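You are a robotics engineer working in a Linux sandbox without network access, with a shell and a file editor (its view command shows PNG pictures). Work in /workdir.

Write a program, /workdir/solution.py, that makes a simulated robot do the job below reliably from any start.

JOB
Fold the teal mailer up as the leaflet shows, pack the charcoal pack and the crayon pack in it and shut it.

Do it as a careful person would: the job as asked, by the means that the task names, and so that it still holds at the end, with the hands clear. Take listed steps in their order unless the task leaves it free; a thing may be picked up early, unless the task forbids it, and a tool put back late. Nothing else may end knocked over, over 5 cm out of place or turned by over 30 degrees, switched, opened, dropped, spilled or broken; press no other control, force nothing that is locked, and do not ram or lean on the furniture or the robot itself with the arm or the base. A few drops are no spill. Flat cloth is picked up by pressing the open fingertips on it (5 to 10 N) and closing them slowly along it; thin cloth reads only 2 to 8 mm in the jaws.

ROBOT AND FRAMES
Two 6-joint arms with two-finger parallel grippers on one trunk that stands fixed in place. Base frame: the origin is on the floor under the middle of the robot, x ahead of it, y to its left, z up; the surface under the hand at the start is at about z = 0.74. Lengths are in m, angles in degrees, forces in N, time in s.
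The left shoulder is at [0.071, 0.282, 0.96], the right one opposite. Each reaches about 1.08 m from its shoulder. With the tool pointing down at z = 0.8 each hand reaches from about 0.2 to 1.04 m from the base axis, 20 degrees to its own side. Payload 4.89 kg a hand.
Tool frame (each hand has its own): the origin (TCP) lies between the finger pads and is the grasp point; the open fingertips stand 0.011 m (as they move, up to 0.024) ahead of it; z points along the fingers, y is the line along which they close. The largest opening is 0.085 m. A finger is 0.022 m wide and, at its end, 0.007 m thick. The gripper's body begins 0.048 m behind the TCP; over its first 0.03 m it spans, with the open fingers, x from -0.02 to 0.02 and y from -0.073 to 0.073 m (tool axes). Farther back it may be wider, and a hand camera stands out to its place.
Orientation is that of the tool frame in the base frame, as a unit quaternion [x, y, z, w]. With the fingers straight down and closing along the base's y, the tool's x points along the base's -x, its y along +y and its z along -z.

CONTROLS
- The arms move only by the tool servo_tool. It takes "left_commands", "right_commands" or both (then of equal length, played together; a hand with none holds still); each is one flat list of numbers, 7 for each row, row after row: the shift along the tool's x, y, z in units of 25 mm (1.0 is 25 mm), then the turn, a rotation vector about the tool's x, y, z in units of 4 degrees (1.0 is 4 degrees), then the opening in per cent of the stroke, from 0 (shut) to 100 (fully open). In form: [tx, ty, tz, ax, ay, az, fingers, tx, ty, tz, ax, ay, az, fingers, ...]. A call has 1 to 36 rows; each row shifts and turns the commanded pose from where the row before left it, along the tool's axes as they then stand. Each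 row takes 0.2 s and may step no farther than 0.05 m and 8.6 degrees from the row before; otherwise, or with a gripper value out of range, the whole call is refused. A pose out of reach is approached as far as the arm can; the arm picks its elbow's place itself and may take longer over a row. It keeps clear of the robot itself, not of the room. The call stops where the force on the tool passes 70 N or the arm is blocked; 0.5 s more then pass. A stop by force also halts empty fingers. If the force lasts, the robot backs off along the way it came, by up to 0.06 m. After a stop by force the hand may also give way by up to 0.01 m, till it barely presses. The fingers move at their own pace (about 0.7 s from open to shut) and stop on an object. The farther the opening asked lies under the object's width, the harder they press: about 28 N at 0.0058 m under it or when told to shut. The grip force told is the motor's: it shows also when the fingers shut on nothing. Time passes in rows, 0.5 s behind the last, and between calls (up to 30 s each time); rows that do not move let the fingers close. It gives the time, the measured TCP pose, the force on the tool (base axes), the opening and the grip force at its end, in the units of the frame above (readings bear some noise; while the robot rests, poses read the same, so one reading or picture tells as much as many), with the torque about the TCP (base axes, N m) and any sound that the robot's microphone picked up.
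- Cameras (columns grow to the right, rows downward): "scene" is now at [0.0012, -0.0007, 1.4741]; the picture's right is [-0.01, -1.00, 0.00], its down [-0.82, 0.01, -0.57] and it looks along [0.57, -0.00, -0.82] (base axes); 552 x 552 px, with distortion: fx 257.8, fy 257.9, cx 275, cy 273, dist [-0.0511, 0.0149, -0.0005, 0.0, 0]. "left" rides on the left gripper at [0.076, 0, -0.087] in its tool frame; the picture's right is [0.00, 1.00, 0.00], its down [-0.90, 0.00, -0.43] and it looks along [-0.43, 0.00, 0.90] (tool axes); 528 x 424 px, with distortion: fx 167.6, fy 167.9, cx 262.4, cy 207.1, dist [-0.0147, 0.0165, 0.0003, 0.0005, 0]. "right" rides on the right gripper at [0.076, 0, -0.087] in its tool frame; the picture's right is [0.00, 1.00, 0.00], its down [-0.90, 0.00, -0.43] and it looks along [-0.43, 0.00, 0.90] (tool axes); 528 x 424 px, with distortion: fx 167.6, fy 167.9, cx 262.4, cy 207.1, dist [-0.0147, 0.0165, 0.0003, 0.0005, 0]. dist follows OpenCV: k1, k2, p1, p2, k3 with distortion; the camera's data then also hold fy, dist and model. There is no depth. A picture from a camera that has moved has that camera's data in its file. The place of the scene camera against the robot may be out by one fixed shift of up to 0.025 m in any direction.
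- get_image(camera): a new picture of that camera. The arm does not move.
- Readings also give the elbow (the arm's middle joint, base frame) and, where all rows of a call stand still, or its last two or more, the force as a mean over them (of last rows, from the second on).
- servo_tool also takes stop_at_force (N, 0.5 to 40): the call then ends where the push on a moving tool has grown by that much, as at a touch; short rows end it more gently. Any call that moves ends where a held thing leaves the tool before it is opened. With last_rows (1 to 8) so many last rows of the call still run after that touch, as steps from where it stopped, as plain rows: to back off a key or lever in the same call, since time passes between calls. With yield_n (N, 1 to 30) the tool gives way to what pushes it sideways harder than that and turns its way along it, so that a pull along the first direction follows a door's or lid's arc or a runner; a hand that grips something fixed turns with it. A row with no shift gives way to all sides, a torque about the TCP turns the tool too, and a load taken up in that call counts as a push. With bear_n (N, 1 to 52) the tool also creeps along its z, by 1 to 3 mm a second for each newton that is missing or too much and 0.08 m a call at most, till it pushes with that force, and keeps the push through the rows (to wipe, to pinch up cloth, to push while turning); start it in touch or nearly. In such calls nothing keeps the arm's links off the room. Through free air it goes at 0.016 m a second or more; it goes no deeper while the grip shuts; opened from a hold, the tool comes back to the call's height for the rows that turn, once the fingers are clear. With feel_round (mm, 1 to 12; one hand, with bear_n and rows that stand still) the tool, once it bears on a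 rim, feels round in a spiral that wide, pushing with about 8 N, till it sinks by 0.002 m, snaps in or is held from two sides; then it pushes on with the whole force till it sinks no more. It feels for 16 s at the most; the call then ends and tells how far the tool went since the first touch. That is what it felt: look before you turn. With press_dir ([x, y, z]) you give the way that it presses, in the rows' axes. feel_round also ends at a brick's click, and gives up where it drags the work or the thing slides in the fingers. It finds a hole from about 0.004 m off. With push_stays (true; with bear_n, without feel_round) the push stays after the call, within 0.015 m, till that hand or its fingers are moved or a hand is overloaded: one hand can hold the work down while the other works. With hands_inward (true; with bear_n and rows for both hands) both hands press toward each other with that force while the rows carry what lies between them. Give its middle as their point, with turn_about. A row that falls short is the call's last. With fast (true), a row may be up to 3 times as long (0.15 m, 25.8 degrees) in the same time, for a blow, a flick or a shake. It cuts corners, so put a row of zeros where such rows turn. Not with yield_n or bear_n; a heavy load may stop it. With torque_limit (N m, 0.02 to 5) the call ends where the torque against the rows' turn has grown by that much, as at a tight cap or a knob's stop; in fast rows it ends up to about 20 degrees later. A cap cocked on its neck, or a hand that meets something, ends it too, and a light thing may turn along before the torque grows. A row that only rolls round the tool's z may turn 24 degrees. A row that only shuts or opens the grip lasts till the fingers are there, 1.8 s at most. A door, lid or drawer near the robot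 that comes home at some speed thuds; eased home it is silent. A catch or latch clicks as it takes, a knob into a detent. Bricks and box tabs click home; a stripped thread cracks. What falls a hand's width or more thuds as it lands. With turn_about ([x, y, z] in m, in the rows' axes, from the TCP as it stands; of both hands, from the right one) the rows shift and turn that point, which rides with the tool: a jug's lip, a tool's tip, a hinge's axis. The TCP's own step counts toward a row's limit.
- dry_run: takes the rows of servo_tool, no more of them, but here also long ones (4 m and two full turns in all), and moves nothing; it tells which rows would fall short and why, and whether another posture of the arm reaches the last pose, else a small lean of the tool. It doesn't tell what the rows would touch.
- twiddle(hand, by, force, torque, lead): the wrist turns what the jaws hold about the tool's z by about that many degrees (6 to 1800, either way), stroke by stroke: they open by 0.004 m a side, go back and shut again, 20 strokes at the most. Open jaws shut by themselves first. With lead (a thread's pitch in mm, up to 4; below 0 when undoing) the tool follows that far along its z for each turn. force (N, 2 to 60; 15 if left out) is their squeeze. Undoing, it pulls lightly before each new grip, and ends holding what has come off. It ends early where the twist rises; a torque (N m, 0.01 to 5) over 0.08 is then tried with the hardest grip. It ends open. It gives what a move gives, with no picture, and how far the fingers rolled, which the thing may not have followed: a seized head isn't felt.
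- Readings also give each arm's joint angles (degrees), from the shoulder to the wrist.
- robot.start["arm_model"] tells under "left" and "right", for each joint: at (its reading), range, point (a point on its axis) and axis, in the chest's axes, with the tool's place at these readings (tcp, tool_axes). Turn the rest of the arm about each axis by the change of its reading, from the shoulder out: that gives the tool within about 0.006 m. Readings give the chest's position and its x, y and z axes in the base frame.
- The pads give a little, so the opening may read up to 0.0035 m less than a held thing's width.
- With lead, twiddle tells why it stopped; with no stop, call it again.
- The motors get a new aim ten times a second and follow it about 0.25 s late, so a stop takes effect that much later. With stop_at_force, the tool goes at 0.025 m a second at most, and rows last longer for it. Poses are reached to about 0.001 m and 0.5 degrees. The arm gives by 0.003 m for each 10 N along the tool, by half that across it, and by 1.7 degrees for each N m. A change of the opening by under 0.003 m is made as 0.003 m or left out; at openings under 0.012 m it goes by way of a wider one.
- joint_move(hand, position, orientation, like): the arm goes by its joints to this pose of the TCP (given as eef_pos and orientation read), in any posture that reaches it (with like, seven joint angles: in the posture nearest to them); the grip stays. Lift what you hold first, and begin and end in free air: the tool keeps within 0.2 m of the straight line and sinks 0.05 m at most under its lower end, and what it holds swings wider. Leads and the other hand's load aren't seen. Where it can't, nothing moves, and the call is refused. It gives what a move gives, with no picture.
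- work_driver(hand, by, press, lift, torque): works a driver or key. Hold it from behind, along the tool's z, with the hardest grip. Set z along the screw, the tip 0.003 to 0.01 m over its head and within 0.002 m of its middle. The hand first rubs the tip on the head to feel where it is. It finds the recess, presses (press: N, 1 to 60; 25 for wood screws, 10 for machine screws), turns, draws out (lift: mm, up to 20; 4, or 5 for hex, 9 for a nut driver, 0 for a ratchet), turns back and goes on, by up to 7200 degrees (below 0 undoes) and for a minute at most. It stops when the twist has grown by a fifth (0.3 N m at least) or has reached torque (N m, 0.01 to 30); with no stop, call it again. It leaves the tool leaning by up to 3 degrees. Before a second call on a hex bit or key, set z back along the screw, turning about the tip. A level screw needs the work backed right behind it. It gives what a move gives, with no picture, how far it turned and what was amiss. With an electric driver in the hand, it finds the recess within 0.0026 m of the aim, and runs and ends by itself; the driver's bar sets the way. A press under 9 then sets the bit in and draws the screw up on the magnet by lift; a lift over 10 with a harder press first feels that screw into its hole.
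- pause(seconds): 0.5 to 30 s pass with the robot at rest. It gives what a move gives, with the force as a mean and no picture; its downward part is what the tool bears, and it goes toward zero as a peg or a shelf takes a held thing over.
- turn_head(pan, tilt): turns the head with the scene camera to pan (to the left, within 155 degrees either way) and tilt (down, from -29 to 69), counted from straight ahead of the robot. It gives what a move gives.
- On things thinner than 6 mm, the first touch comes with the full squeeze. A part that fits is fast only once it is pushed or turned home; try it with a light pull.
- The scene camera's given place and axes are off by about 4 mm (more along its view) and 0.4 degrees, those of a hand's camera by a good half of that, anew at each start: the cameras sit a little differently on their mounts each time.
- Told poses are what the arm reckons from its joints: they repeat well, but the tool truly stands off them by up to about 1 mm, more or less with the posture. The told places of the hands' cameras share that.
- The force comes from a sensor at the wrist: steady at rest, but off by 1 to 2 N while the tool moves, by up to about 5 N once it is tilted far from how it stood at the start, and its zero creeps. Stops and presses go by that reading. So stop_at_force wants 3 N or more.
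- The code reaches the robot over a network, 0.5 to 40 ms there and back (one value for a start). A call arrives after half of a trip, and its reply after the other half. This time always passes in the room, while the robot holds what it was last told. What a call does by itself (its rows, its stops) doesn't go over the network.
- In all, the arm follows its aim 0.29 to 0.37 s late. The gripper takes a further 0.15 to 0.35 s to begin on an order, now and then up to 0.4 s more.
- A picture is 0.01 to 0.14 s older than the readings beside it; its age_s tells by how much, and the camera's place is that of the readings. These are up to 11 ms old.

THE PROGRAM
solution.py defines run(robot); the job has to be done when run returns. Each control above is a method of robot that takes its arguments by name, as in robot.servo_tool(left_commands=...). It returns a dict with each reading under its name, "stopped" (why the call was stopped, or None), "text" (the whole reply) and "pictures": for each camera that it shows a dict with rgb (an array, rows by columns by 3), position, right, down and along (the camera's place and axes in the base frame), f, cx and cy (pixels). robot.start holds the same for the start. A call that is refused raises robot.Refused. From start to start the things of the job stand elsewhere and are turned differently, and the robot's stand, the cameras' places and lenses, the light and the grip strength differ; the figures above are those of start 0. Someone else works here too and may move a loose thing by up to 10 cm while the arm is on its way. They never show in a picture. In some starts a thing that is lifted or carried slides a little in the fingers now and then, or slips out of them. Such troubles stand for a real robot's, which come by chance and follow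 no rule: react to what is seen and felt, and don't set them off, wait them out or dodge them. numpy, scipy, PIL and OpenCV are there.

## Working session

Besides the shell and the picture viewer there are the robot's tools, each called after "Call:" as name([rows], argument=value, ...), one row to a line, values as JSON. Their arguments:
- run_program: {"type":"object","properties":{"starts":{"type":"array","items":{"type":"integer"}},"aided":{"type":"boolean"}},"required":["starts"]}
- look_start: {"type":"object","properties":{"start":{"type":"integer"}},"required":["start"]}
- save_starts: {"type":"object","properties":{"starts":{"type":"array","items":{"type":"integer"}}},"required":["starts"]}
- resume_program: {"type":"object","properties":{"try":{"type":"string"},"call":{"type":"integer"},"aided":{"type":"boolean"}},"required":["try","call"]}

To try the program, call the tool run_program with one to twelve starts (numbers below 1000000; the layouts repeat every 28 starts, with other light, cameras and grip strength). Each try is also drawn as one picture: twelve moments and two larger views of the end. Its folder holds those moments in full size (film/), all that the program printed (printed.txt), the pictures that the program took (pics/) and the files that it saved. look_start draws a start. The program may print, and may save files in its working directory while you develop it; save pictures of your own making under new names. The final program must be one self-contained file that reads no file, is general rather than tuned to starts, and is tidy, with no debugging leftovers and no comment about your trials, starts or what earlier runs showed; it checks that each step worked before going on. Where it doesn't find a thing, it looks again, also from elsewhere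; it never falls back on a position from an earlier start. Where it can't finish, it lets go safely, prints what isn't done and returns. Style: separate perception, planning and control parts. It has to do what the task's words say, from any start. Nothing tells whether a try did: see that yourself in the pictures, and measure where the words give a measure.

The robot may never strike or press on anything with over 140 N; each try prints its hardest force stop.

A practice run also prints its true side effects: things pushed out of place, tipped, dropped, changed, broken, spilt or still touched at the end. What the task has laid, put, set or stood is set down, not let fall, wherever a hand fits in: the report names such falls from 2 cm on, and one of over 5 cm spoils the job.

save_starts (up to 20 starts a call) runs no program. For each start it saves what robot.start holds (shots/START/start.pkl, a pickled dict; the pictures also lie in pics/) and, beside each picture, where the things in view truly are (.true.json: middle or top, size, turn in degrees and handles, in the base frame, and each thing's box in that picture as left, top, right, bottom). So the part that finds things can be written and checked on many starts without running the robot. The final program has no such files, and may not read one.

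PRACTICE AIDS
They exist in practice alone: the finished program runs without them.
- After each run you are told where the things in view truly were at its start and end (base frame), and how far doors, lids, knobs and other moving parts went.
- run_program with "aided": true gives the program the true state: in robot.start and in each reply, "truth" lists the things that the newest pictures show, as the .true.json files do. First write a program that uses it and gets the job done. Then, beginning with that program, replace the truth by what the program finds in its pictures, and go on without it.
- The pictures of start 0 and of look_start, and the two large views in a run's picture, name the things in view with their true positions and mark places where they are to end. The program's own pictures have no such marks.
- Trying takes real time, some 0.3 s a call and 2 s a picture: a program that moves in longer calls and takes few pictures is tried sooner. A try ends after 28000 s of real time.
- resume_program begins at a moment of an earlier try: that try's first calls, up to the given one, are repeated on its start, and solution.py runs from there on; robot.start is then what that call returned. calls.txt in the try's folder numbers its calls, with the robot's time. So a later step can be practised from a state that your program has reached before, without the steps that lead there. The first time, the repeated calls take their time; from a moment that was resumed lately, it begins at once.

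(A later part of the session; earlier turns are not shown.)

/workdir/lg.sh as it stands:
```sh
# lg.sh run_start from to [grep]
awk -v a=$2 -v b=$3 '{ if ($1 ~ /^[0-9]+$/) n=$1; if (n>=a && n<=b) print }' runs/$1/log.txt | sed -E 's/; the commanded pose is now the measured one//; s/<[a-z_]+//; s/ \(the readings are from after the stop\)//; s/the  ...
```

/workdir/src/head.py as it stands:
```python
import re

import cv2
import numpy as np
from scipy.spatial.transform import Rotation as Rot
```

```bash
cd /workdir && grep -E "reach" runs/054_start2[13]/log.txt | cut -c1-330; ./lg.sh 054_start23 46 70; ./lg.sh 054_start21 26 50; ./lg.sh 054_start25 238 262;  for s in 1 3 19 25; do grep -E "RESCUED|NONE|None" runs/054_start$s/log.txt; done; cat kin.py | head -40
```

```text
runs/054_start21/log.txt:32 66s slide:6<square_up L[167 -67 75]F1w0 R[-165 68 62]F1w0 |[-0.8 -0.4 0.2]   right hand out of reach, approached as far as the arm can: row 2 (row 2: joint 3 at its end (1 is at the shoulder); short by 0.013 m and 0.0
runs/054_start21/log.txt:35 72s back_off:7 R[-162 69 96]F1w0 |[-0.8 -0.4 0.2]   right hand out of reach, approached as far as the arm can: row 8 (row 8: joint 3 at its end (1 is at the shoulder); short by 0.012 m and 0.0
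runs/054_start21/log.txt:76 157s tip_lid_onto_fingers:2<raise_back_wall L[ -45 -104 30]F1w0 R[117 261 58]F3w0 |[-2.4 -0.7 -0.3]   right hand out of reach, approached as far as the arm can: row 14 (row 14: joint 3 at its end (1 is at the shoulder); short by 0.01 m and 5.
runs/054_start21/log.txt:79 164s back_off:7 R[126 262 65]F3w0 |[-2.5 -0.8 -0.5]   right hand out of reach, approached as far as the arm can: row 6 (row 6: joint 3 at its end (1 is at the shoulder); short by 0.012 m and 0.0
runs/054_start21/log.txt:80 166s back_off:7<leave R[134 264 71]F3w0 |[-2.5 -0.8 -0.5]   right hand out of reach, approached as far as the arm can: row 6 (row 6: joint 3 at its end (1 is at the shoulder); short by 0.012 m and 0.0
runs/054_start23/log.txt:54 113s tip_lid_onto_fingers:2<raise_back_wall L[ -46 -105 30]F1w0 R[118 265 56]F3w0 |[ 0.5 -0.2 -0.1]   right hand out of reach, approached as far as the arm can: row 14 (row 14: joint 3 at its end (1 is at the shoulder); short by 0.006 m and 3
runs/054_start23/log.txt:57 119s back_off:7 R[127 266 62]F2w0 |[0.5 0. 0.2]   right hand out of reach, approached as far as the arm can: row 6 (row 6: joint 3 at its end (1 is at the shoulder); short by 0.012 m and 0.0
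runs/054_start23/log.txt:58 121s back_off:7<leave R[135 269 67]F2w0 |[0.5 0. 0.2]   right hand out of reach, approached as far as the arm can: row 6 (row 6: joint 3 at its end (1 is at the shoulder); short by 0.012 m and 0.0
46 calibrate:8 R[127 108 229]F1w0 |[0.4 -2.1 0.1] 
 SEE 29 left [211 26] err[0.8 -1.2 0.3] 
 SEE 31 left [203 2] err[0.6 1.8 0.2] 
 SEE 33 left [341 6] err[1.5 -1.4 0.3] 
 SEE 35 left [301 11] err[-2.3 -1.7 0.1] 
 SEE 39 right [197 26] err[0.1 1.8 -0.1] 
 SEE 41 right [209 4] err[2.2 0.1 -0.2] 
 SEE 43 right [342 10] err[-0.5 1.7 -0.1] 
 SEE 45 right [301 9] err[-2.3 -0.6 -0.2] 
47 look:3 R[127 108 229]F0w0 |[0.3 0.4 0.1] 
 SEE 48 right [354 14] err[0.2 -0.3 -0.1] 
 EDGE right None
49 slide:3 L[-214 72 27]F0w0 R[216 72 25]F1w0 |[-0.3 0.2 0.2] 
50 slide:4 L[-208 -26 1]F1w0 R[212 14 0]F1w0 |[8.3 -72. 5.5] 
51 slide:6 L[-129 97 229]F1w0 R[131 95 229]F0w0 |[1.5 1.3 0.] 
52 look:3 R[131 95 229]F0w0 |[1.5 1.3 0.] 
 SEE 53 right [346 16] err[-0.5 -0. -0.2] 
 EDGE right ((545.5), -90.13)
54 tip_lid_onto_fingers:2 L[-46 -105 30]F1w0 R[118 265 56]F3w0 |[0.5 -0.2 -0.1] right hand out of reach, approached as far as the arm can: row 14 (row 14: joint 3 at its end (1 is at the sho
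55 back_off:7 L[-57 -105 110]F2w0 |[0.5 -0.2 -0.1] 
56 withdraw:2 L[-129 96 229]F1w0 |[0.5 0. 0.2] 
57 back_off:7 R[127 266 62]F2w0 |[0.5 0. 0.2] right hand out of reach, approached as far as the arm can: row 6 (row 6: joint 3 at its end (1 is at the shoulder); short by 0.012 m and 0.0
58 back_off:7 R[135 269 67]F2w0 |[0.5 0. 0.2] right hand out of reach, approached as far as the arm can: row 6 (row 6: joint 3 at its end (1 is at the shoulder); short by 0.012 m and 0.0
mounts {'scene': array([1.6, 0.9, -4.4, -0.1, 0.1, -0.]), 'left': array([1.7, 0.3, 2.9, -0.1, -0.2, 0.4]), 'right': array([0.1, -1.7, 0.4, 0.1, -0. , -0.])}
angles {'RIW': 0, 'RWT': 0, 'RBE': 0, 'ROW': 0, 'RW': 0, 'RFE': 0, 'FW': 0, 'BW': 0, 'LFE': 0, 'L': 0, 'LOW': 0, 'LWT': 0, 'LIW': 0, 'LBE': 0, 'LW': 0, 'T': 0}
26 set_down:6 R[-410 172 110]F1w77 |[1.6 0. 0.1] cr[769. -330. 748.]t0 
 PACK 27 cr right [-2. 1. 0.]
28 set_down:8 R[-130 92 229]F0w0 |[1.5 0.1 0.1] 
29 slide:3 L[170 -72 26]F1w0 R[-170 72 26]F1w0 |[1.4 0.1 0.1] 
30 slide:4 L[69 105 1]F1w0 R[-201 -113 2]F1w0 |[-65.9 -4.6 59.9] 
31 slide:4 L[76 106 1]F1w0 R[-208 -114 1]F0w0 |[-65.9 -4.6 59.9] 
32 slide:6 L[167 -67 75]F1w0 R[-165 68 62]F1w0 |[-0.8 -0.4 0.2] right hand out of reach, approached as far as the arm can: row 2 (row 2: joint 3 at its end (1 is at the shoulder); short by 0
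33 back_off:7 L[167 -67 119]F0w0 |[-0.8 -0.4 0.2] 
34 withdraw:2 L[-48 -74 228]F1w0 |[-0.8 -0.4 0.2] 
35 back_off:7 R[-162 69 96]F1w0 |[-0.8 -0.4 0.2] right hand out of reach, approached as far as the arm can: row 8 (row 8: joint 3 at its end (1 is at the shoulder); short by 0.012 m and 0.0
36 withdraw:2 R[-35 188 228]F2w0 |[-0.8 -0.4 0.2] 
37 look:3 R[-35 188 228]F1w0 |[-0.8 -0.4 0.2] 
 SEE 38 right [249 49] err[-0.3 2.2 -0.2] 
39 slide:3 L[-166 -75 26]F1w0 R[166 77 24]F1w0 |[0.3 -2.1 0.2] 
40 slide:4 L[117 -115 2]F7w0 R[-7 216 0]F1w0 |[67. 27.7 67.1] 
41 slide:6 L[-129 97 229]F1w0 R[130 96 228]F1w0 |[-22.2 -12.4 -19.4] 
42 look:3 R[130 96 228]F1w0 |[-22.2 -12.4 -19.4] 
 SEE 43 right [294 15] err[1.4 1.2 -0.1] 
44 slide:3 L[-167 -76 25]F0w0 R[166 77 24]F1w0 |[-1.4 -1.2 0.1] 
45 slide:4 L[-112 -104 2]F7w0 R[144 141 0]F1w0 |[10.2 7.4 15.1] 
46 slide:6 L[-130 96 229]F1w0 R[130 97 228]F1w0 |[-9.3 -8.4 -4.3] 
47 look:3 R[130 97 228]F2w0 |[-9.3 -8.4 -4.3] 
 SEE 48 right [343 21] err[1.8 0.8 -0.] 
49 calibrate:4 R[326 123 228]F1w0 |[-1.9 -0.9 -0.] 
50 calibrate:6 L[-73 90 119]F1w0 |[-1.8 -0.8 -0.] 
238 look:3 L[-171 55 219]F1w0 |[1.3 1.5 -0.3] 
 SEE 239 left [141 28] err[-0.6 -1.5 -0.2] 
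 PACK 239 ch left [-0.9 -1.5 -0.2]
240 pick_up:7 R[370 -37 110]F1w85 |[0.6 1.5 0.2] 
 PACK 241 cr right [1. 0. 0.]
242 pick_up:16 R[368 -37 30]F1w76 |[0.6 1.5 0.2] cr[456. -358. 748.]t0 
243 pick_up:17 R[368 -36 15]F2w76 |[0.6 1.5 0.2] cr[453. -358. 748.]t0 stopped in row 5 (right hand): the force on the tool changed by as much as was asked; the commanded pose now lies on th
244 back_off:7 R[367 -37 110]F2w85 |[0.6 1.5 0.2] 
245 withdraw:2 R[170 56 218]F2w0 |[0.6 1.5 0.2] 
246 look:3 R[170 56 218]F2w0 |[0.6 1.5 0.2] 
 SEE 247 right [141 33] err[-1.1 -1.6 0.3] 
248 pick_up:7 R[369 -39 109]F1w85 |[1.2 1.6 -0.3] 
 PACK 249 cr right [0. 1. 0.]
250 pick_up:12 R[369 -40 219]F2w85 |[1.3 1.6 -0.3] 
251 pick_up:7 R[357 -91 109]F2w85 |[1.2 1.6 -0.3] 
 PACK 252 cr right [1. -1. 0.]
253 pick_up:16 R[355 -92 29]F1w76 |[1.2 1.6 -0.3] 
254 pick_up:17 R[355 -91 6]F2w76 |[1.2 1.6 -0.3] 
255 pick_up:18 R[355 -91 5]F1w52 |[1.2 1.6 -0.3] 
256 pick_up:19 R[355 -92 21]F2w52 |[1.2 1.6 -0.3] cr[453. -357. 764.]t0 
257 look:3 L[-170 56 219]F1w0 |[1.2 1.6 -0.3] 
 SEE 258 left [142 38] err[-0.7 -1.6 -0.2] 
259 pack:12 R[215 -50 97]F2w52 |[0.6 1.6 0.2] cr[490. -216. 840.]t0 
260 pack:14 R[-0 -1 86]F2w52 |[0.7 1.6 0.2] cr[541. -1. 829.]t0 
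261 pack:18 R[-0 -0 34]F1w52 |[0.7 1.6 0.2] cr[541. -1. 778.]t0 
262 pack:24 R[-0 -0 28]F2w52 |[0.7 1.6 0.2] cr[541. -1. 772.]t0 
import pickle
exec(open('/workdir/src/head.py').read()+open('/workdir/src/ctl.py').read())
from scipy.optimize import least_squares
S=pickle.load(open('/workdir/shots/0/start.pkl','rb')); np.set_printoptions(precision=0,suppress=True,linewidth=200)
IDX=[0,1,3,4,5,6]
def fk(hand,q):
    m=S['arm_model'][hand]; R=Rot.identity(); t=np.zeros(3); pts=[]
    for i,x in zip(IDX,q):
        p=R.apply(1000*np.array(m['point'][i]))+t; ax=R.apply(m['axis'][i]); Q=Rot.from_rotvec(ax/np.linalg.norm(ax)*(x-m['at'][i]),degrees=True)
        R=Q*R; t=Q.apply(t-p)+p; pts.append(p+[0,0,960])
    return R.apply(1000*np.array(m['tcp']))+t+[0,0,960], R*Rot.from_matrix(np.array(m['tool_axes']).T), pts
def ik(hand,pose,q0=None):
    if q0 is None: q0=[S['arm_model'][hand]['at'][i] for i in IDX]
    def r(q):
        p,R,_=fk(hand,q); return np.r_[p-pose.tcp,200*(R.inv()*pose.rot).as_rotvec()]
    s=least_squares(r,q0); return s.x,np.abs(s.fun).max()
def follow(hand,poses,q=None,n=4):
    if q is None: q,_=ik(hand,poses[0])
    for a,b in zip(poses,poses[1:]):
        for k in range(n): q,e=ik(hand,a.toward(b,(k+1)/n),q)
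    return q,e
def show(hand,poses,tag=''):
    q,e=follow(hand,[poses[0]]+poses); p,R,pts=fk(hand,q); wc=p-R.apply([0,0,242])
    print(tag,'q',q,'err %.1f'%e,'elbow',pts[2],'w1',pts[3],'w2',pts[4],'centre',wc)
```

```bash
cd /workdir && python3 - <<'E'
import pickle,numpy as np
np.set_printoptions(precision=3,suppress=True)
S=pickle.load(open('/workdir/shots/0/start.pkl','rb'))
for h in ('right',):
    m=S['arm_model'][h]
    for k in range(7): print(m['at'][k],np.array(m['point'][k]),np.array(m['axis'][k]),m['range'][k])
    print(m['tcp'])
E
```

```text
2.01 [ 0.06 -0.42  0.  ] [0. 0. 1.] [-170.0, 170.0]
1.17 [ 0.055 -0.282  0.   ] [-0.035  0.999  0.   ] [-95.0, 112.0]
0.0 [ 0.055 -0.282  0.   ] [0. 0. 0.] [0.0, 0.0]
104.36 [ 0.068 -0.413  0.425] [-0.035  0.999  0.   ] [2.0, 164.0]
105.55 [ 0.446 -0.399  0.32 ] [ 0.035 -0.999  0.   ] [-66.0, 273.0]
89.97 [ 0.441 -0.273  0.32 ] [-0.999 -0.035 -0.   ] [-170.0, 170.0]
2.1 [ 0.541 -0.269  0.22 ] [ 0.     0.001 -1.   ] [-175.0, 175.0]
[0.5414, -0.2689, 0.078]
```

```bash
cd /workdir
python3 - <<'E'
import pickle,glob,json,numpy as np,subprocess
out=[]
for k in range(32):
    T=json.load(open(glob.glob(f'shots/{k}/pics/*scene.true.json')[0])); T=T if isinstance(T,list) else T.get('things',T)
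    o=[]
    for t in T:
        if 'pack' in t['name'] and 'goal' not in t['name']:
            c=np.array(t['centre'])*1000; o.append(f"{t['name'][:2]}({c[0]:.0f},{c[1]:.0f})r{np.hypot(c[0]-60,abs(c[1])-420):.0f}")
    out.append(f"{k}:"+' '.join(o))
print(' | '.join(out))
E
```

```text
0:ch(652,329)r599 cr(484,-329)r434 | 1:ch(704,512)r651 cr(573,-203)r557 | 2:ch(790,397)r730 cr(740,-225)r707 | 3:ch(752,331)r698 cr(701,-296)r653 | 4:ch(676,392)r617 cr(793,-286)r745 | 5:ch(514,426)r454 cr(541,-288)r499 | 6:ch(747,355)r690 cr(665,-341)r610 | 7:ch(752,243)r714 cr(649,-223)r621 | 8:ch(785,309)r733 cr(863,-360)r805 | 9:ch(746,390)r687 cr(913,-257)r868 | 10:ch(848,218)r813 cr(874,-400)r814 | 11:ch(691,317)r639 cr(765,-286)r718 | 12:ch(532,382)r474 cr(482,-386)r423 | 13:ch(717,381)r658 cr(709,-225)r678 | 14:ch(634,343)r579 cr(575,-400)r515 | 15:ch(735,517)r682 cr(566,-140)r578 | 16:ch(832,290)r783 cr(830,-394)r770 | 17:ch(512,406)r452 cr(628,-239)r596 | 18:ch(705,465)r647 cr(568,-320)r518 | 19:ch(628,374)r570 cr(544,-186)r538 | 20:ch(786,478)r728 cr(780,-187)r757 | 21:ch(918,248)r875 cr(734,-278)r689 | 22:ch(590,372)r532 cr(743,-231)r709 | 23:ch(653,440)r593 cr(657,-245)r622 | 24:ch(746,404)r686 cr(819,-168)r800 | 25:ch(728,503)r673 cr(503,-148)r520 | 26:ch(551,402)r491 cr(603,-279)r561 | 27:ch(778,258)r736 cr(750,-347)r694 | 28:ch(652,329)r599 cr(484,-329)r434 | 29:ch(704,512)r651 cr(573,-203)r557 | 30:ch(790,397)r730 cr(740,-225)r707 | 31:ch(752,331)r698 cr(701,-296)r653
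```

```bash
cd /workdir && wc -l fin/*.py && cat mk.sh
```

```text
   18 fin/0_head.py
   47 fin/1_geometry.py
  116 fin/2_model.py
  268 fin/3_perception.py
  444 fin/4_planning.py
  117 fin/5_control.py
  521 fin/6_job.py
   78 fin/dev.py
 1609 total
cd /workdir; cat fin/[0-6]_*.py > final.py; cp final.py solution.py
if [ "$1" != final ]; then cat fin/dev.py exp.py >> solution.py; fi; python3 -m py_compile solution.py
```

```bash
cd /workdir && cat fin/0_head.py fin/1_geometry.py fin/2_model.py fin/4_planning.py
```

```text
"""Folds a die-cut mailer, packs the charcoal pack and the crayon pack in it, and shuts it.

Lengths are in mm and angles in degrees. The mailer's frame lies on the table under the middle of its
floor, with X toward its right wall, Y toward its lid and Z up. A crease reads 0 when the card lies flat
and 90 when it is folded.
"""
import re

import cv2
import numpy as np
from scipy.spatial.transform import Rotation as Rot

HANDS = ('left', 'right')
SIDE = {'left': -1, 'right': 1}
OTHER = {'left': 'right', 'right': 'left'}
TABLE_TOP = 740.0
SQUARE = -90.0  # the yaw of a mailer whose front wall faces the robot


# ================================================================= geometry

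def vec(*values):
    return np.array(values, float)


def unit(vectors):
    return vectors / np.linalg.norm(vectors, axis=-1, keepdims=True)


def turn(axis, degrees):
    return Rot.from_euler(axis, degrees, degrees=True)


def sind(degrees):
    return np.sin(np.radians(degrees))


def cosd(degrees):
    return np.cos(np.radians(degrees))


def wrap(degrees, period=360):
    return (degrees + period / 2) % period - period / 2


UP = vec(0, 0, 1)


class Frame:
    """A level frame on the table top: its origin in the base frame and its yaw."""

    def __init__(self, origin, yaw):
        self.origin, self.yaw = vec(origin[0], origin[1], TABLE_TOP), float(yaw)
        self.rot = turn('z', self.yaw)

    def out(self, points):
        return self.rot.apply(points) + self.origin

    def into(self, points):
        return self.rot.inv().apply(np.asarray(points, float) - self.origin)

    def gap(self, other, radius=100):
        """Roughly the farthest that a point within the radius lies from its place in the other frame."""
        return np.linalg.norm(self.origin - other.origin) + radius * np.radians(abs(wrap(self.yaw - other.yaw)))


# ========================================================== the things' shapes

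CARD = 3.0
PACKS = {'charcoal pack': vec(130, 45, 17), 'crayon pack': vec(90, 52, 17)}


class Panel:
    """A convex panel of the flat blank, hung on its parent by the crease between its first two corners."""

    def __init__(self, parent, outline):
        self.parent = parent
        self.outline = np.array(outline, float)
        along = unit(np.roll(self.outline, -1, 0) - self.outline)
        self.outward = np.c_[along[:, 1], -along[:, 0]]
        self.outward *= np.sign((self.outline[0] - self.outline.mean(0)) @ self.outward[0])
        self.hinge = vec(*self.outline[0], CARD / 2)
        self.axis = np.cross(vec(*-self.outward[0], 0), UP)

    def finish(self, children):
        """Tells the creases from the cut edges, and lays out the bounding planes and points along the edges."""
        ends = np.roll(self.outline, -1, 0)
        hinges = [child.outline[:2] for child in children] + ([self.outline[:2]] if self.parent else [])
        crease = np.array([any(np.abs((hinge - corner) @ normal).max() < 0.1 for hinge in hinges)
                           for corner, normal in zip(self.outline, self.outward)])
        bend = 1.0 * crease
        self.normals = np.vstack([np.c_[self.outward, np.zeros(len(ends))], UP, -UP])
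        self.limits = np.r_[(self.outline * self.outward).sum(1) + bend, CARD, 0]
        self.teal = np.r_[crease, True, True]
        rim = []
        for a, b, shift in zip(self.outline, ends, self.outward * bend[:, None]):
            count = int(np.linalg.norm(b - a) / 8)
            rim += [(*(a + (b - a) * (k + 1) / (count + 1) + shift), z, *unit(b - a), 0)
                    for k in range(count) for z in (0, CARD)]
        self.rim, self.tangents = np.hsplit(np.array(rim), 2)


def mailer_panels():
    def both_ways(half):
        return [(-half[0][0], half[0][1])] + half + [(-x, y) for x, y in half[:0:-1]]

    panels = {
        'floor': Panel(None, both_ways([(103.3, -54), (103.3, 54)])),
        'front wall': Panel('floor', both_ways([(100, -54), (100, -117)])),
        'back wall': Panel('floor', both_ways([(100, 54), (100, 117)])),
        'lid': Panel('back wall', both_ways([(92, 117), (92, 221.6)])),
        'tuck': Panel('lid', both_ways([(87.5, 221.6), (87.5, 258), (81, 272), (68, 277.6)])),
    }
    ear = [(100, 58), (100, 115), (125, 113), (149.5, 98.5), (149.5, 58)]
    for hand in HANDS:
        for name, parent, outline in (
                ('front ear', 'front wall', [(x, -y) for x, y in ear]),
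                ('back ear', 'back wall', ear),
                ('outer wall', 'floor', [(103.3, -55), (103.3, 55), (166.3, 55), (166.3, -55)]),
                ('wall top', f'{hand} outer wall', [(166.3, -53), (166.3, 53), (173, 53), (173, -53)]),
                ('inner wall', f'{hand} wall top', [(173, -51), (173, 51), (234, 49), (234, -49)]),
                ('wing', 'lid', [(92, 118), (92, 215), (145.4, 195), (145.4, 164), (133, 144.5), (115, 128.5)])):
            panels[f'{hand} {name}'] = Panel(parent, [(SIDE[hand] * x, y) for x, y in outline])
    for name, panel in panels.items():
        panel.finish([child for child in panels.values() if child.parent == name])
    return panels


PANELS = mailer_panels()
BLANK_MIDDLE, BLANK_RADIUS = vec(0, 55, 0), 260.0  # the circle round the flat blank
LOOSE_SIDES = ((0, 0, 0), (52, 35, 72))  # the three creases of a side that lies flat, and of one that has sprung back


class Mailer:
    """The mailer as it is taken to stand: its frame and the angle of each crease."""

    def __init__(self, frame, angles=()):
        self.frame = frame
        self.angles = {**dict.fromkeys(PANELS, 0.0), **dict(angles)}
        self.placed = {None: (frame.rot.as_matrix(), frame.origin)}
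        for name, panel in PANELS.items():
            rot, shift = self.placed[panel.parent]
            fold = cv2.Rodrigues(panel.axis * np.radians(self.angles[name]))[0]
            self.placed[name] = rot @ fold, shift + rot @ (panel.hinge - fold @ panel.hinge)

    def bent(self, angles):
        return Mailer(self.frame, {**self.angles, **angles})

    def moved(self, frame):
        return Mailer(frame, self.angles)

    def out(self, name, points):
        rot, shift = self.placed[name]
        return points @ rot.T + shift

    def faces(self):
        return [self.out(name, np.c_[p.outline, np.full(len(p.outline), CARD / 2)]) for name, p in PANELS.items()]

    def cast(self, eye, targets):
        """For each ray from the eye: the number of the first panel that it meets (or -1), and whether on teal."""
        nearest, met, teal = np.full(len(targets), np.inf), np.full(len(targets), -1), np.zeros(len(targets), bool)
        for number, (name, panel) in enumerate(PANELS.items()):
            rot, shift = self.placed[name]
            normals = panel.normals @ rot.T
            closing = normals @ (targets - eye).T + 1e-9
            depth = (panel.limits - normals @ (eye - shift))[:, None] / closing
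            entries = np.where(closing < 0, depth, -np.inf)
            entry = entries.max(0)
            first = (entry > 0) & (entry < np.minimum(nearest, np.where(closing > 0, depth, np.inf).min(0)))
            nearest[first], met[first], teal[first] = entry[first], number, panel.teal[entries[:, first].argmax(0)]
        return met, teal


def hangs_on(name, crease):
    return name is not None and (name == crease or hangs_on(PANELS[name].parent, crease))


def pack_corners(name, frame, bottom=0.0):
    corners = np.array([(x, y, z) for x in (-0.5, 0.5) for y in (-0.5, 0.5) for z in (0, 1)])
    return frame.out(corners * PACKS[name] + bottom * UP)


# ================================================================= planning

UPRIGHT = Rot.from_quat([0, 1, 0, 0])
CAMERA_ON_TOOL = vec(76, 0, -111)  # from between the shut fingertips
PINCH_X = 25.0  # how far from the middle of the front wall a hand pinches it
NOTCH = vec(149.5, 55)  # where an ear's end meets a side wall's edge, in each quarter of the blank


def stance(spin=0.0, lean_x=0.0, lean_y=0.0):
    """Fingers down, jaws along X and camera toward -Y; then spun, and the wrist leant toward +X and +Y."""
    return turn('x', -lean_y) * turn('y', lean_x) * turn('z', 90 + spin) * UPRIGHT


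def slant(hand, azimuth, lean, spin=0.0):
    """The wrist leant to the hand's own side, and by the azimuth toward +Y; jaws level, camera on top, then spun."""
    s = SIDE[hand]
    return turn('z', 90 - s * (90 - azimuth)) * turn('y', lean) * stance(s * spin - 90)


def tip_reach(opening):
    """How far the fingertips stand ahead of the TCP at this opening."""
    return np.sqrt(57.5 ** 2 - (opening / 2 - 5.7) ** 2) - 33.1


class Pose:
    """A hand's pose in the base frame: the point midway between the fingertips, the rotation, the opening."""

    def __init__(self, tip, rot, opening):
        self.tip, self.rot, self.opening = np.array(tip, float), rot, float(opening)

    @property
    def tcp(self):
        return self.tip - self.rot.apply([0, 0, tip_reach(self.opening)])

    def angles(self):
        """The lean (a level rotation vector) and the spin about the fingers that make up the rotation."""
        _, _, z, w = (self.rot * UPRIGHT.inv()).as_quat()
        spin = wrap(2 * np.degrees(np.arctan2(z, w)))
        lean = (self.rot * UPRIGHT.inv() * turn('z', -spin)).as_rotvec(degrees=True)
        return vec(lean[0], lean[1], spin)

    def shifted(self, by):
        return Pose(self.tip + by, self.rot, self.opening)

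    def opened(self, opening):
        return Pose(self.tip, self.rot, opening)

    def toward(self, other, part):
        """A pose on the way to another; the hand's camera never swings through the side away from the robot."""
        lean_x, lean_y, spin = self.angles() + (other.angles() - self.angles()) * part
        rot = Rot.from_rotvec([lean_x, lean_y, 0], degrees=True) * turn('z', spin) * UPRIGHT
        return Pose(self.tip + (other.tip - self.tip) * part, rot, self.opening + (other.opening - self.opening) * part)


def place(frame, point, rot, opening=0.0, on_tool=(0, 0, 0)):
    """The pose that puts a spot of the tool (in its axes, from between the fingertips) at a point of the frame."""
    return Pose(frame.out(np.asarray(point, float) - rot.apply(on_tool)), frame.rot * rot, opening)


class Flap:
    """A panel on its crease: a point of the crease, the way it lies flat and the way it stands when folded."""

    def __init__(self, crease, flat, folded):
        self.crease, self.flat, self.folded = (np.array(v, float) for v in (crease, flat, folded))

    def point(self, angle, radius):
        return self.crease + radius * (self.flat * cosd(angle) + self.folded * sind(angle))

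    def normal(self, angle):
        return self.folded * cosd(angle) - self.flat * sind(angle)

    def touch(self, frame, angle, radius, rot, opening=0.0, finger=0, gap=0.0):
        """The pose in which the shut fingertips, or one finger (1 or -1 along the tool's y), lie on its outer face."""
        normal = self.normal(angle)
        across = np.abs(rot.inv().apply(normal))
        half = 11 * across[0] + (3.5 if finger else 7) * across[1]
        return place(frame, self.point(angle, radius) - normal * (CARD / 2 + half + gap), rot, opening,
                     (0, finger * (opening / 2 + 3.5), 0))


def leant_into_reach(hand, pose):
    """The pose with its wrist leant toward the shoulder, where the arm would not reach it upright."""
    toward = (vec(71, -SIDE[hand] * 282, 0) - pose.tip) * (1, 1, 0)
    lean = np.clip((np.linalg.norm(toward) - 860) / 260, 0, 0.5)
    return Pose(pose.tip, Rot.from_rotvec(np.cross(UP, unit(toward)) * lean) * pose.rot, pose.opening)


def sweep(start, end, step=15):
    return np.linspace(start, end, int(np.ceil(abs(end - start) / step)) + 1)


def dwell(pose, seconds):
    return [pose] * int(5 * seconds)


def aside(frame, hand, length, up=0.0):
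    return frame.rot.apply([SIDE[hand] * length, 0, up])


# ---- where the hands wait and look

def parked(hand):
    """Out of the head camera's view of the table."""
    return place(Frame((480, 0), SQUARE), (SIDE[hand] * 520, 0, 290), stance())


def over_blank(frame, hand, side=130, height=340, spin=0.0):
    """The hand's camera above the flat blank, however that is turned."""
    above = Frame(frame.out(BLANK_MIDDLE), SQUARE)
    return place(above, (SIDE[hand] * side, -35, height), stance(SIDE[hand] * spin), on_tool=CAMERA_ON_TOOL)


def station(frame, hand):
    """The hand's camera above its side of the mailer, clear of the raised lid and of the other hand."""
    return place(frame, (SIDE[hand] * 170, -20, 330), stance(), on_tool=CAMERA_ON_TOOL)


def gate(frame, hand, opening=0.0):
    """The way between a hand's station and the mailer's walls, in front of the lid's wings."""
    return place(frame, (SIDE[hand] * 185, -50, 150), stance(SIDE[hand] * 20, SIDE[hand] * 10), opening)


# ---- sliding the blank

def blank_at(middle, yaw):
    return Frame(middle - turn('z', yaw).apply(BLANK_MIDDLE), yaw)


def at_edge(edge):
    """The blank squared up, with its front wall jutting out over the table's edge."""
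    return Frame(edge.out((0, 57, 0)), edge.yaw)


def away_from_edge(edge):
    """Where the mailer has room for the hands on all sides."""
    return Frame(edge.out((0, max(110, 545 - edge.origin[0]), 0)), edge.yaw)


def turning_spot(edge, free_depth):
    return edge.out((0, np.clip(free_depth - BLANK_RADIUS - 35, 125, 190), 0))


def next_stroke(frame, spot, yaw):
    """One stroke that takes the blank to the spot and turns it toward the yaw, between two opposite notches.

    Returns the frames that it goes through and each hand's notch. The hands stay within 70 degrees of abreast."""
    bearing = np.degrees(np.arctan2(frame.origin[1], frame.origin[0]))
    options = []
    for quarter in ((1, 1), (1, -1), (-1, 1), (-1, -1)):
        skew = wrap(frame.yaw - SQUARE + np.degrees(np.arctan2(23 * quarter[1], 54 * quarter[0])))
        by = np.clip(wrap(yaw - frame.yaw), -70 - skew, 70 - skew)
        awkward = max(abs(skew), abs(skew - bearing))
        options.append((max(awkward, 76), abs(wrap(yaw - frame.yaw - by)), awkward, by, quarter))
    *_, by, quarter = min(options)
    there = blank_at(spot, frame.yaw)
    return between(frame, there) + between(there, blank_at(spot, frame.yaw + by)), {h: SIDE[h] * NOTCH * quarter for h in HANDS}


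def off_the_edge(frame, edge):
    """How far the blank lies behind its place at the edge, and by how much its skew adds to that on either side."""
    return at_edge(edge).into(frame.origin)[1], 205 * abs(sind(frame.yaw - edge.yaw))


def edge_stroke(frame, edge):
    """A push on both side walls' edges: from behind to the table's edge or, where the blank is past that, back."""
    depth, skew = off_the_edge(frame, edge)
    behind = depth > skew - 2
    goal = at_edge(edge).out((edge.into(frame.origin)[0], 0 if behind else max(depth, 0) + skew + 12, 0))
    return between(frame, Frame(goal, edge.yaw)), {hand: vec(SIDE[hand] * 198, 50 if behind else -50) for hand in HANDS}


def between(start, end):
    """Frames from one to the other, with the middle of the blank going straight."""
    a, b, by = start.out(BLANK_MIDDLE), end.out(BLANK_MIDDLE), wrap(end.yaw - start.yaw)
    count = int(max(np.linalg.norm(b - a) / 10, abs(by) / 3.5)) + 2
    return [blank_at(a + (b - a) * part, start.yaw + by * part) for part in np.linspace(0, 1, count)]


def squared(frame, spot, yaw):
    return np.linalg.norm(frame.out(BLANK_MIDDLE) - spot) < 60 and abs(wrap(frame.yaw - yaw)) < 12


def stroke_path(frames, hand, point):
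    """A fingertip's way down beside a point of the blank's rim, its way with it through the frames, and up again."""
    quarter_turns = round((SQUARE - frames[0].yaw - wrap(frames[-1].yaw - frames[0].yaw) / 2) / 90)
    half = vec(11, 7) if quarter_turns % 2 else vec(7, 11)

    def beside(frame, play, height=0.0):
        pose = leant_into_reach(hand, place(frame, (*point + np.sign(point) * (half + play), 0.6), stance(90 * quarter_turns)))
        return pose.shifted((height + np.abs(pose.rot.inv().apply(UP)[:2]) @ (11, 7)) * UP)

    stroke = [beside(frames[0], 10, height) for height in (5, 0, 0)] + [beside(frames[0], 5)]
    stroke += [beside(frame, (1.5, 0.5)) for frame in frames + frames[-1:] * 2] + [beside(frames[-1], 6)]
    return [beside(frames[0], 10, height) for height in (110, 25)], stroke, beside(frames[-1], 6, 110)


def swept_by_the_work(mailer, edge, spot):
    """The outlines on the table that the flat blank, and the fingers that reach under it, will pass over."""
    frames = [mailer.frame]
    while not squared(frames[-1], spot, edge.yaw):
        frames += next_stroke(frames[-1], spot, edge.yaw)[0]
    frames += between(frames[-1], at_edge(edge)) + between(at_edge(edge), away_from_edge(edge))
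    behind_lid = at_edge(edge).out([(40, 220, 0), (40, 300, 0), (190, 330, 0), (190, 220, 0)])
    beside_walls = away_from_edge(edge).out([(x, y, 0) for x in (-275, 275) for y in (-35, 15)])
    return [face for frame in frames for face in mailer.moved(frame).faces()] + [behind_lid, beside_walls]


def parking_place(chart, free, name, frame):
    """The nearest frame, on the pack's own side, in which it and the fingers round it lie on free cells; or None."""
    x, y = chart.points[..., 0], chart.points[..., 1]
    reachable = (y * frame.origin[1] > 0) & (np.hypot(x - 70, np.abs(y) - 280) < 780) & (np.abs(y) < 560)
    options = []
    for yaw, size in ((0, PACKS[name][:2] + (6, 24)), (90, PACKS[name][1::-1] + (24, 6))):
        fits = cv2.erode(np.uint8(free), np.ones(np.int32(size / chart.cell), np.uint8)) & reachable
        options += [(np.linalg.norm(point - frame.origin), *point[:2], yaw) for point in chart.points[fits > 0]]
    if not options:
        return None
    _, x, y, yaw = min(options)
    return Frame((x, y), yaw)


# ---- the front and back walls

def lid_prop(frame, angle, radius=189, lean=60):
    """The right hand's fingers behind the back wall and the lid, which rise as one."""
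    return Flap((62, 54, CARD / 2), (0, 1, 0), UP).touch(frame, angle, radius, slant('right', 25, lean))


def beside_lid(frame, angle):
    """The right hand's way in behind the lid, from its side."""
    ready = lid_prop(frame, angle)
    return [ready.shifted(aside(frame, 'right', 150, up)) for up in (60, 0)] + [ready]


def seesaw(frame, height):
    """The left hand's fingers on the jutting front wall: pressed down, it tips the lid up off the table."""
    return place(frame, (-45, -104, height), stance(0, -15))


def under_lid(frame, back=0.0, up=0.0):
    return place(frame, (62 + back * cosd(25), 243 + back * sind(25), 13 + up), slant('right', 25, 60))


def front_wall_paths(frame, start):
    """The right hand's way beside the front wall, under it, up to the fold's limit, and away again."""
    wall = Flap((70, -54, CARD / 2), (0, -1, 0), UP)

    def corner(y, z):
        return place(frame, (70, y, z), stance(0, 0, -24), on_tool=(-11, 0, 0))

    def ramp(angle, past):
        return corner(-54 - 63 * cosd(angle) + past * sind(24), 63 * sind(angle) - past * cosd(24))

    def push(angle, gap=0.0):
        rot = stance(0, 0, np.interp(angle, [80, 130], [-24, 0]))
        return wall.touch(frame, angle, np.interp(angle, [100, 135], [48, 53]), rot, gap=gap)

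    beside = [place(frame, (120, -135, 110), stance()), corner(-130, 25)]
    under = [corner(-124, 0), corner(-113, -27)]
    fold = [ramp(0, 30), ramp(15, 25), ramp(30, 20), ramp(45, 15)] + [push(a) for a in sweep(62, 139)]
    if start > 45:
        beside, under, fold = beside[:1], [push(start, 12)], [push(a) for a in sweep(start, 139)]
    away = [push(a) for a in (120, 100, 80, 70)] + [push(70).shifted(60 * UP)]
    return beside, under, fold + dwell(fold[-1], 4), away


def pinch_pose(frame, hand, height=30.0, out=0.0, opening=0.0, lean=5.0, roll=0.0):
    """The jaws astride the front wall. A roll lifts the mailer's far side, about the end of its near one."""
    s = SIDE[hand]
    tilt, pivot = turn('y', s * roll), vec(s * 235, 0, 0)
    point = pivot + tilt.apply(vec(s * PINCH_X, -54 - out, height) - pivot)
    return place(frame, point, tilt * stance(s * 90, s * lean), opening)


# ---- the ears and the wings

def flap_paths(frame, hand, touch, start, limit, entry):
    """The way to a flap's outer face, the push past its fold (card springs back), and the way out."""
    ready = touch(start, 8)
    reach = [gate(frame, hand), *entry, ready.shifted(aside(frame, hand, 45, 10)), ready]
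    fold = [touch(angle) for angle in sweep(start, limit)] + dwell(touch(limit), 3.6)
    away = [touch(angle) for angle in sweep(limit, 72, 25)] + [touch(72).shifted(aside(frame, hand, 48, 20))]
    return reach, fold, away


def side_slant(hand, angle, lean=50):
    return slant(hand, np.interp(angle, [-30, 30, 125, 155], [10, 2, -20, -35]), lean)


def back_ear_paths(mailer, hand):
    frame, s, lean = mailer.frame, SIDE[hand], mailer.angles['back wall']
    wall = Flap((s * 100, 54, CARD / 2), (0, 1, 0), UP)
    ear = Flap(wall.point(lean, 15), (s, 0, 0), wall.normal(lean))

    def touch(angle, gap=0.0):
        return ear.touch(frame, angle, 35, side_slant(hand, angle, np.interp(angle, [110, 155], [50, 42])), gap=gap)

    entry = [place(frame, (s * 200, 40, 110), slant(hand, 0, 30, 45))]
    return flap_paths(frame, hand, touch, mailer.angles[f'{hand} back ear'] - 15, 152, entry)


def front_ear_paths(mailer, hand):
    frame, s = mailer.frame, SIDE[hand]
    ear = Flap((s * 100, -54, 25), (s, 0, 0), (0, 1, 0))

    def touch(angle, gap=0.0):
        return ear.touch(frame, angle, np.interp(angle, [60, 120], [28, 34]), stance(0, s * 25), gap=gap)

    return flap_paths(frame, hand, touch, mailer.angles[f'{hand} front ear'] - 15, 152, [])


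def wing_paths(mailer, hand):
    frame, s = mailer.frame, SIDE[hand]
    lid_lean = 50 * sind(mailer.angles['lid']) - 113 * cosd(mailer.angles['back wall'])

    def touch(angle, gap=0.0):
        give = np.interp(angle, [0, 15, 120, 150], [-lid_lean, -9, 5, 8])
        wing = Flap((s * 92, 55.5 + give, 115), (s, 0, 0), (0, -1, 0))
        return wing.touch(frame, angle, 42, side_slant(hand, angle), gap=gap)

    entry = [place(frame, (s * 200, 20, 125), slant(hand, 0, 35, 40))]
    return flap_paths(frame, hand, touch, mailer.angles[f'{hand} wing'] - 10, 160, entry)


# ---- the double side walls

def under_side(frame, hand):
    return place(frame, (SIDE[hand] * 216, -10, 8), stance(0, SIDE[hand] * 45))


def side_touch(frame, hand, outer, inner, gap=0.0):
    """A finger on the inner wall's outer face, with the outer wall at one angle and the inner one pointing at another."""
    s = SIDE[hand]
    side = Flap((s * 103.3, np.interp(inner, [90, 100], [-10, 0]), CARD / 2), (s, 0, 0), UP)
    wall = Flap(side.point(outer, 63) + side.point((outer + inner) / 2, 6.7) - side.crease, (s, 0, 0), UP)
    radius = np.interp(inner, [90, 100, 190, 205, 230], [46, 52, 44, 48, 60])
    lean = np.interp(inner, [30, 100, 170], [45, 15, 0])
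    opening = np.interp(inner, [115, 150, 170, 190, 205, 218, 230], [0, 45, 65, 70, 63, 61, 53])
    return wall.touch(frame, inner, radius, stance(0, s * lean), opening, s, gap)


def side_hook(frame, hand, outer, gap=0.0):
    """One finger on the outer wall, the other high above an inner wall that is curled already."""
    s = SIDE[hand]
    return Flap((s * 103.3, 0, CARD / 2), (s, 0, 0), UP).touch(frame, outer, 48, stance(0, s * 30), 85, -s, gap)


def side_paths(frame, hand, outer, inner):
    """From these angles on: a pose just short of the side, the outer wall pushed up, and the inner one rolled over.

    The fingers go low before they close, or they would drag the inner wall's tabs into the floor."""
    bend = inner - outer
    if bend > 60:
        ready, rise = side_hook(frame, hand, outer, 16), [side_hook(frame, hand, angle) for angle in (*sweep(outer, 90), 90)]
        roll = [place(frame, (SIDE[hand] * 73, 0, 56), stance(), 70), side_touch(frame, hand, 90, 230)]
    else:
        ready = side_touch(frame, hand, outer, inner, 12)
        rise = [side_touch(frame, hand, angle, angle + bend) for angle in (*sweep(outer, 90), 90)]
        roll = [side_touch(frame, hand, 90, angle) for angle in sweep(100 + bend, 230, 16)]
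    for inside, outside, height in ((64, 108, 12), (76, 106, 12), (84, 105, 13), (92, 105, 14), (92, 105, 14)):
        roll.append(place(frame, (SIDE[hand] * (inside + outside) / 2, 0, height), stance(), outside - inside))
    return ready, rise, [pose for pose in roll for _ in range(2)]


def side_clamp(frame, hand, height, opening, y=24.0):
    """The jaws astride the double wall, leaning so that the palm can press on its top."""
    return place(frame, (SIDE[hand] * 100, y, height), stance(0, 0, -38), opening)


# ---- the tuck and the lid

def tuck_grip(frame, hand, lid, tuck, opening=0.0, radius=20.0):
    """The jaws on the two faces of the tuck, with the lid and the tuck at these angles."""
    s, lean = SIDE[hand], lid + tuck
    point = (s * 32, 55 - 104.6 * sind(lid) - radius * sind(lean), 64.5 + 104.6 * cosd(lid) + radius * cosd(lean))
    return place(frame, point, stance(s * 90, 0, -lean), opening)


def lid_grip(frame, hand, lid, tuck=None, behind=30.0, lean=0.0, opening=85.0, gap=0.0):
    """One finger on the lid, behind its front corner; the other on the tuck if its angle is given, else in the air."""
    corner = vec(54 - 104.6 * sind(lid), 64.5 + 104.6 * cosd(lid))
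    rear = corner + behind * vec(sind(lid), -cosd(lid)) + CARD / 2 * vec(cosd(lid), sind(lid))
    if tuck is None:
        if lid + lean < 0:
            rear[0] = corner[0] + 2 + gap
        front = rear - opening * vec(cosd(lean), -sind(lean))
    else:
        down = lid + tuck
        front = corner + 30 * vec(-sind(down), cosd(down)) + CARD / 2 * vec(cosd(down), sind(down))
        opening, lean = np.linalg.norm(rear - front), np.degrees(np.arctan2(front[1] - rear[1], rear[0] - front[0]))
    s = SIDE[hand]
    return place(frame, (-s * 30, *(rear + front) / 2), stance(s * 90, s * 5, lean), opening)


def lid_paths(mailer, hand):
    """The way astride the lid's corner, the swing that curls the tuck in behind the front wall, and the press home."""
    frame, rest = mailer.frame, mailer.angles['lid']

    def grip(*args, **options):
        return lid_grip(frame, hand, *args, **options)

    ready = grip(rest, behind=12, gap=10)
    above = ready.shifted((TABLE_TOP + 235 - ready.tip[2]) * UP)
    swing = [grip(angle, behind=14) for angle in sweep(rest, max(rest, 0))] + [grip(15, behind=18, lean=10)] * (rest < 15)
    swing += [grip(28, behind=20, lean=30)] + dwell(grip(28, behind=22, lean=30, opening=50), 1.4)
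    for lid, tuck in ((35, 75), (42, 95), (48, 114)):
        swing += dwell(grip(lid, tuck), 1.2)
    swing += [grip(lid, 113) for lid in (55, 62, 68)]
    home = dwell(grip(68, lean=-20, opening=55), 0.6) + dwell(grip(68, lean=-10, opening=70), 0.8)
    home += [grip(angle, behind=22, lean=-10, opening=70) for angle in (78, 86, 90, 93, 96)]
    return [above.shifted(aside(frame, hand, 170)), above], ready, swing, home + dwell(home[-1], 3)


def wall_hold(frame, hand):
    """A fingertip on top of a side wall, clear of the lid's way."""
    return place(frame, (SIDE[hand] * 109, -15, 68), stance(SIDE[hand] * 90, SIDE[hand] * 20))


# ---- the packs

def pack_grip(frame, height, opening):
    """The jaws across a pack, with the hand's camera on the robot's side of it."""
    along = Frame(frame.origin, wrap(frame.yaw, 180))
    return place(along, (0, 0, height), stance(-90), opening)


def box_grip(frame, hand, height, opening, x=0.0, y=0.0):
    """The jaws across a pack that lies lengthwise in, or above, the mailer."""
    return place(frame, (SIDE[hand] * x, y, height), stance(SIDE[hand] * 90), opening)



def carry_path(frame, hand, pack, opening):
    """From where a pack lay: low over the table to the mailer's side, then up and in under the lid's wings."""
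    x, y, _ = frame.into(pack.origin)
    return [pack_grip(pack, 30, opening)] + [box_grip(frame, hand, height, opening, *at) for *at, height in (
        (max(abs(x), 240), y, 30), (240, -50, 30), (215, -50, 97), (20, -50, 97), (0, -10, 92), (0, 0, 86))]


def stack_height(name):
    """How high a pack's underside lies in the mailer, with the packs that go in before it under it."""
    names = list(PACKS)
    return CARD + sum(PACKS[other][2] for other in names[:names.index(name)])
```

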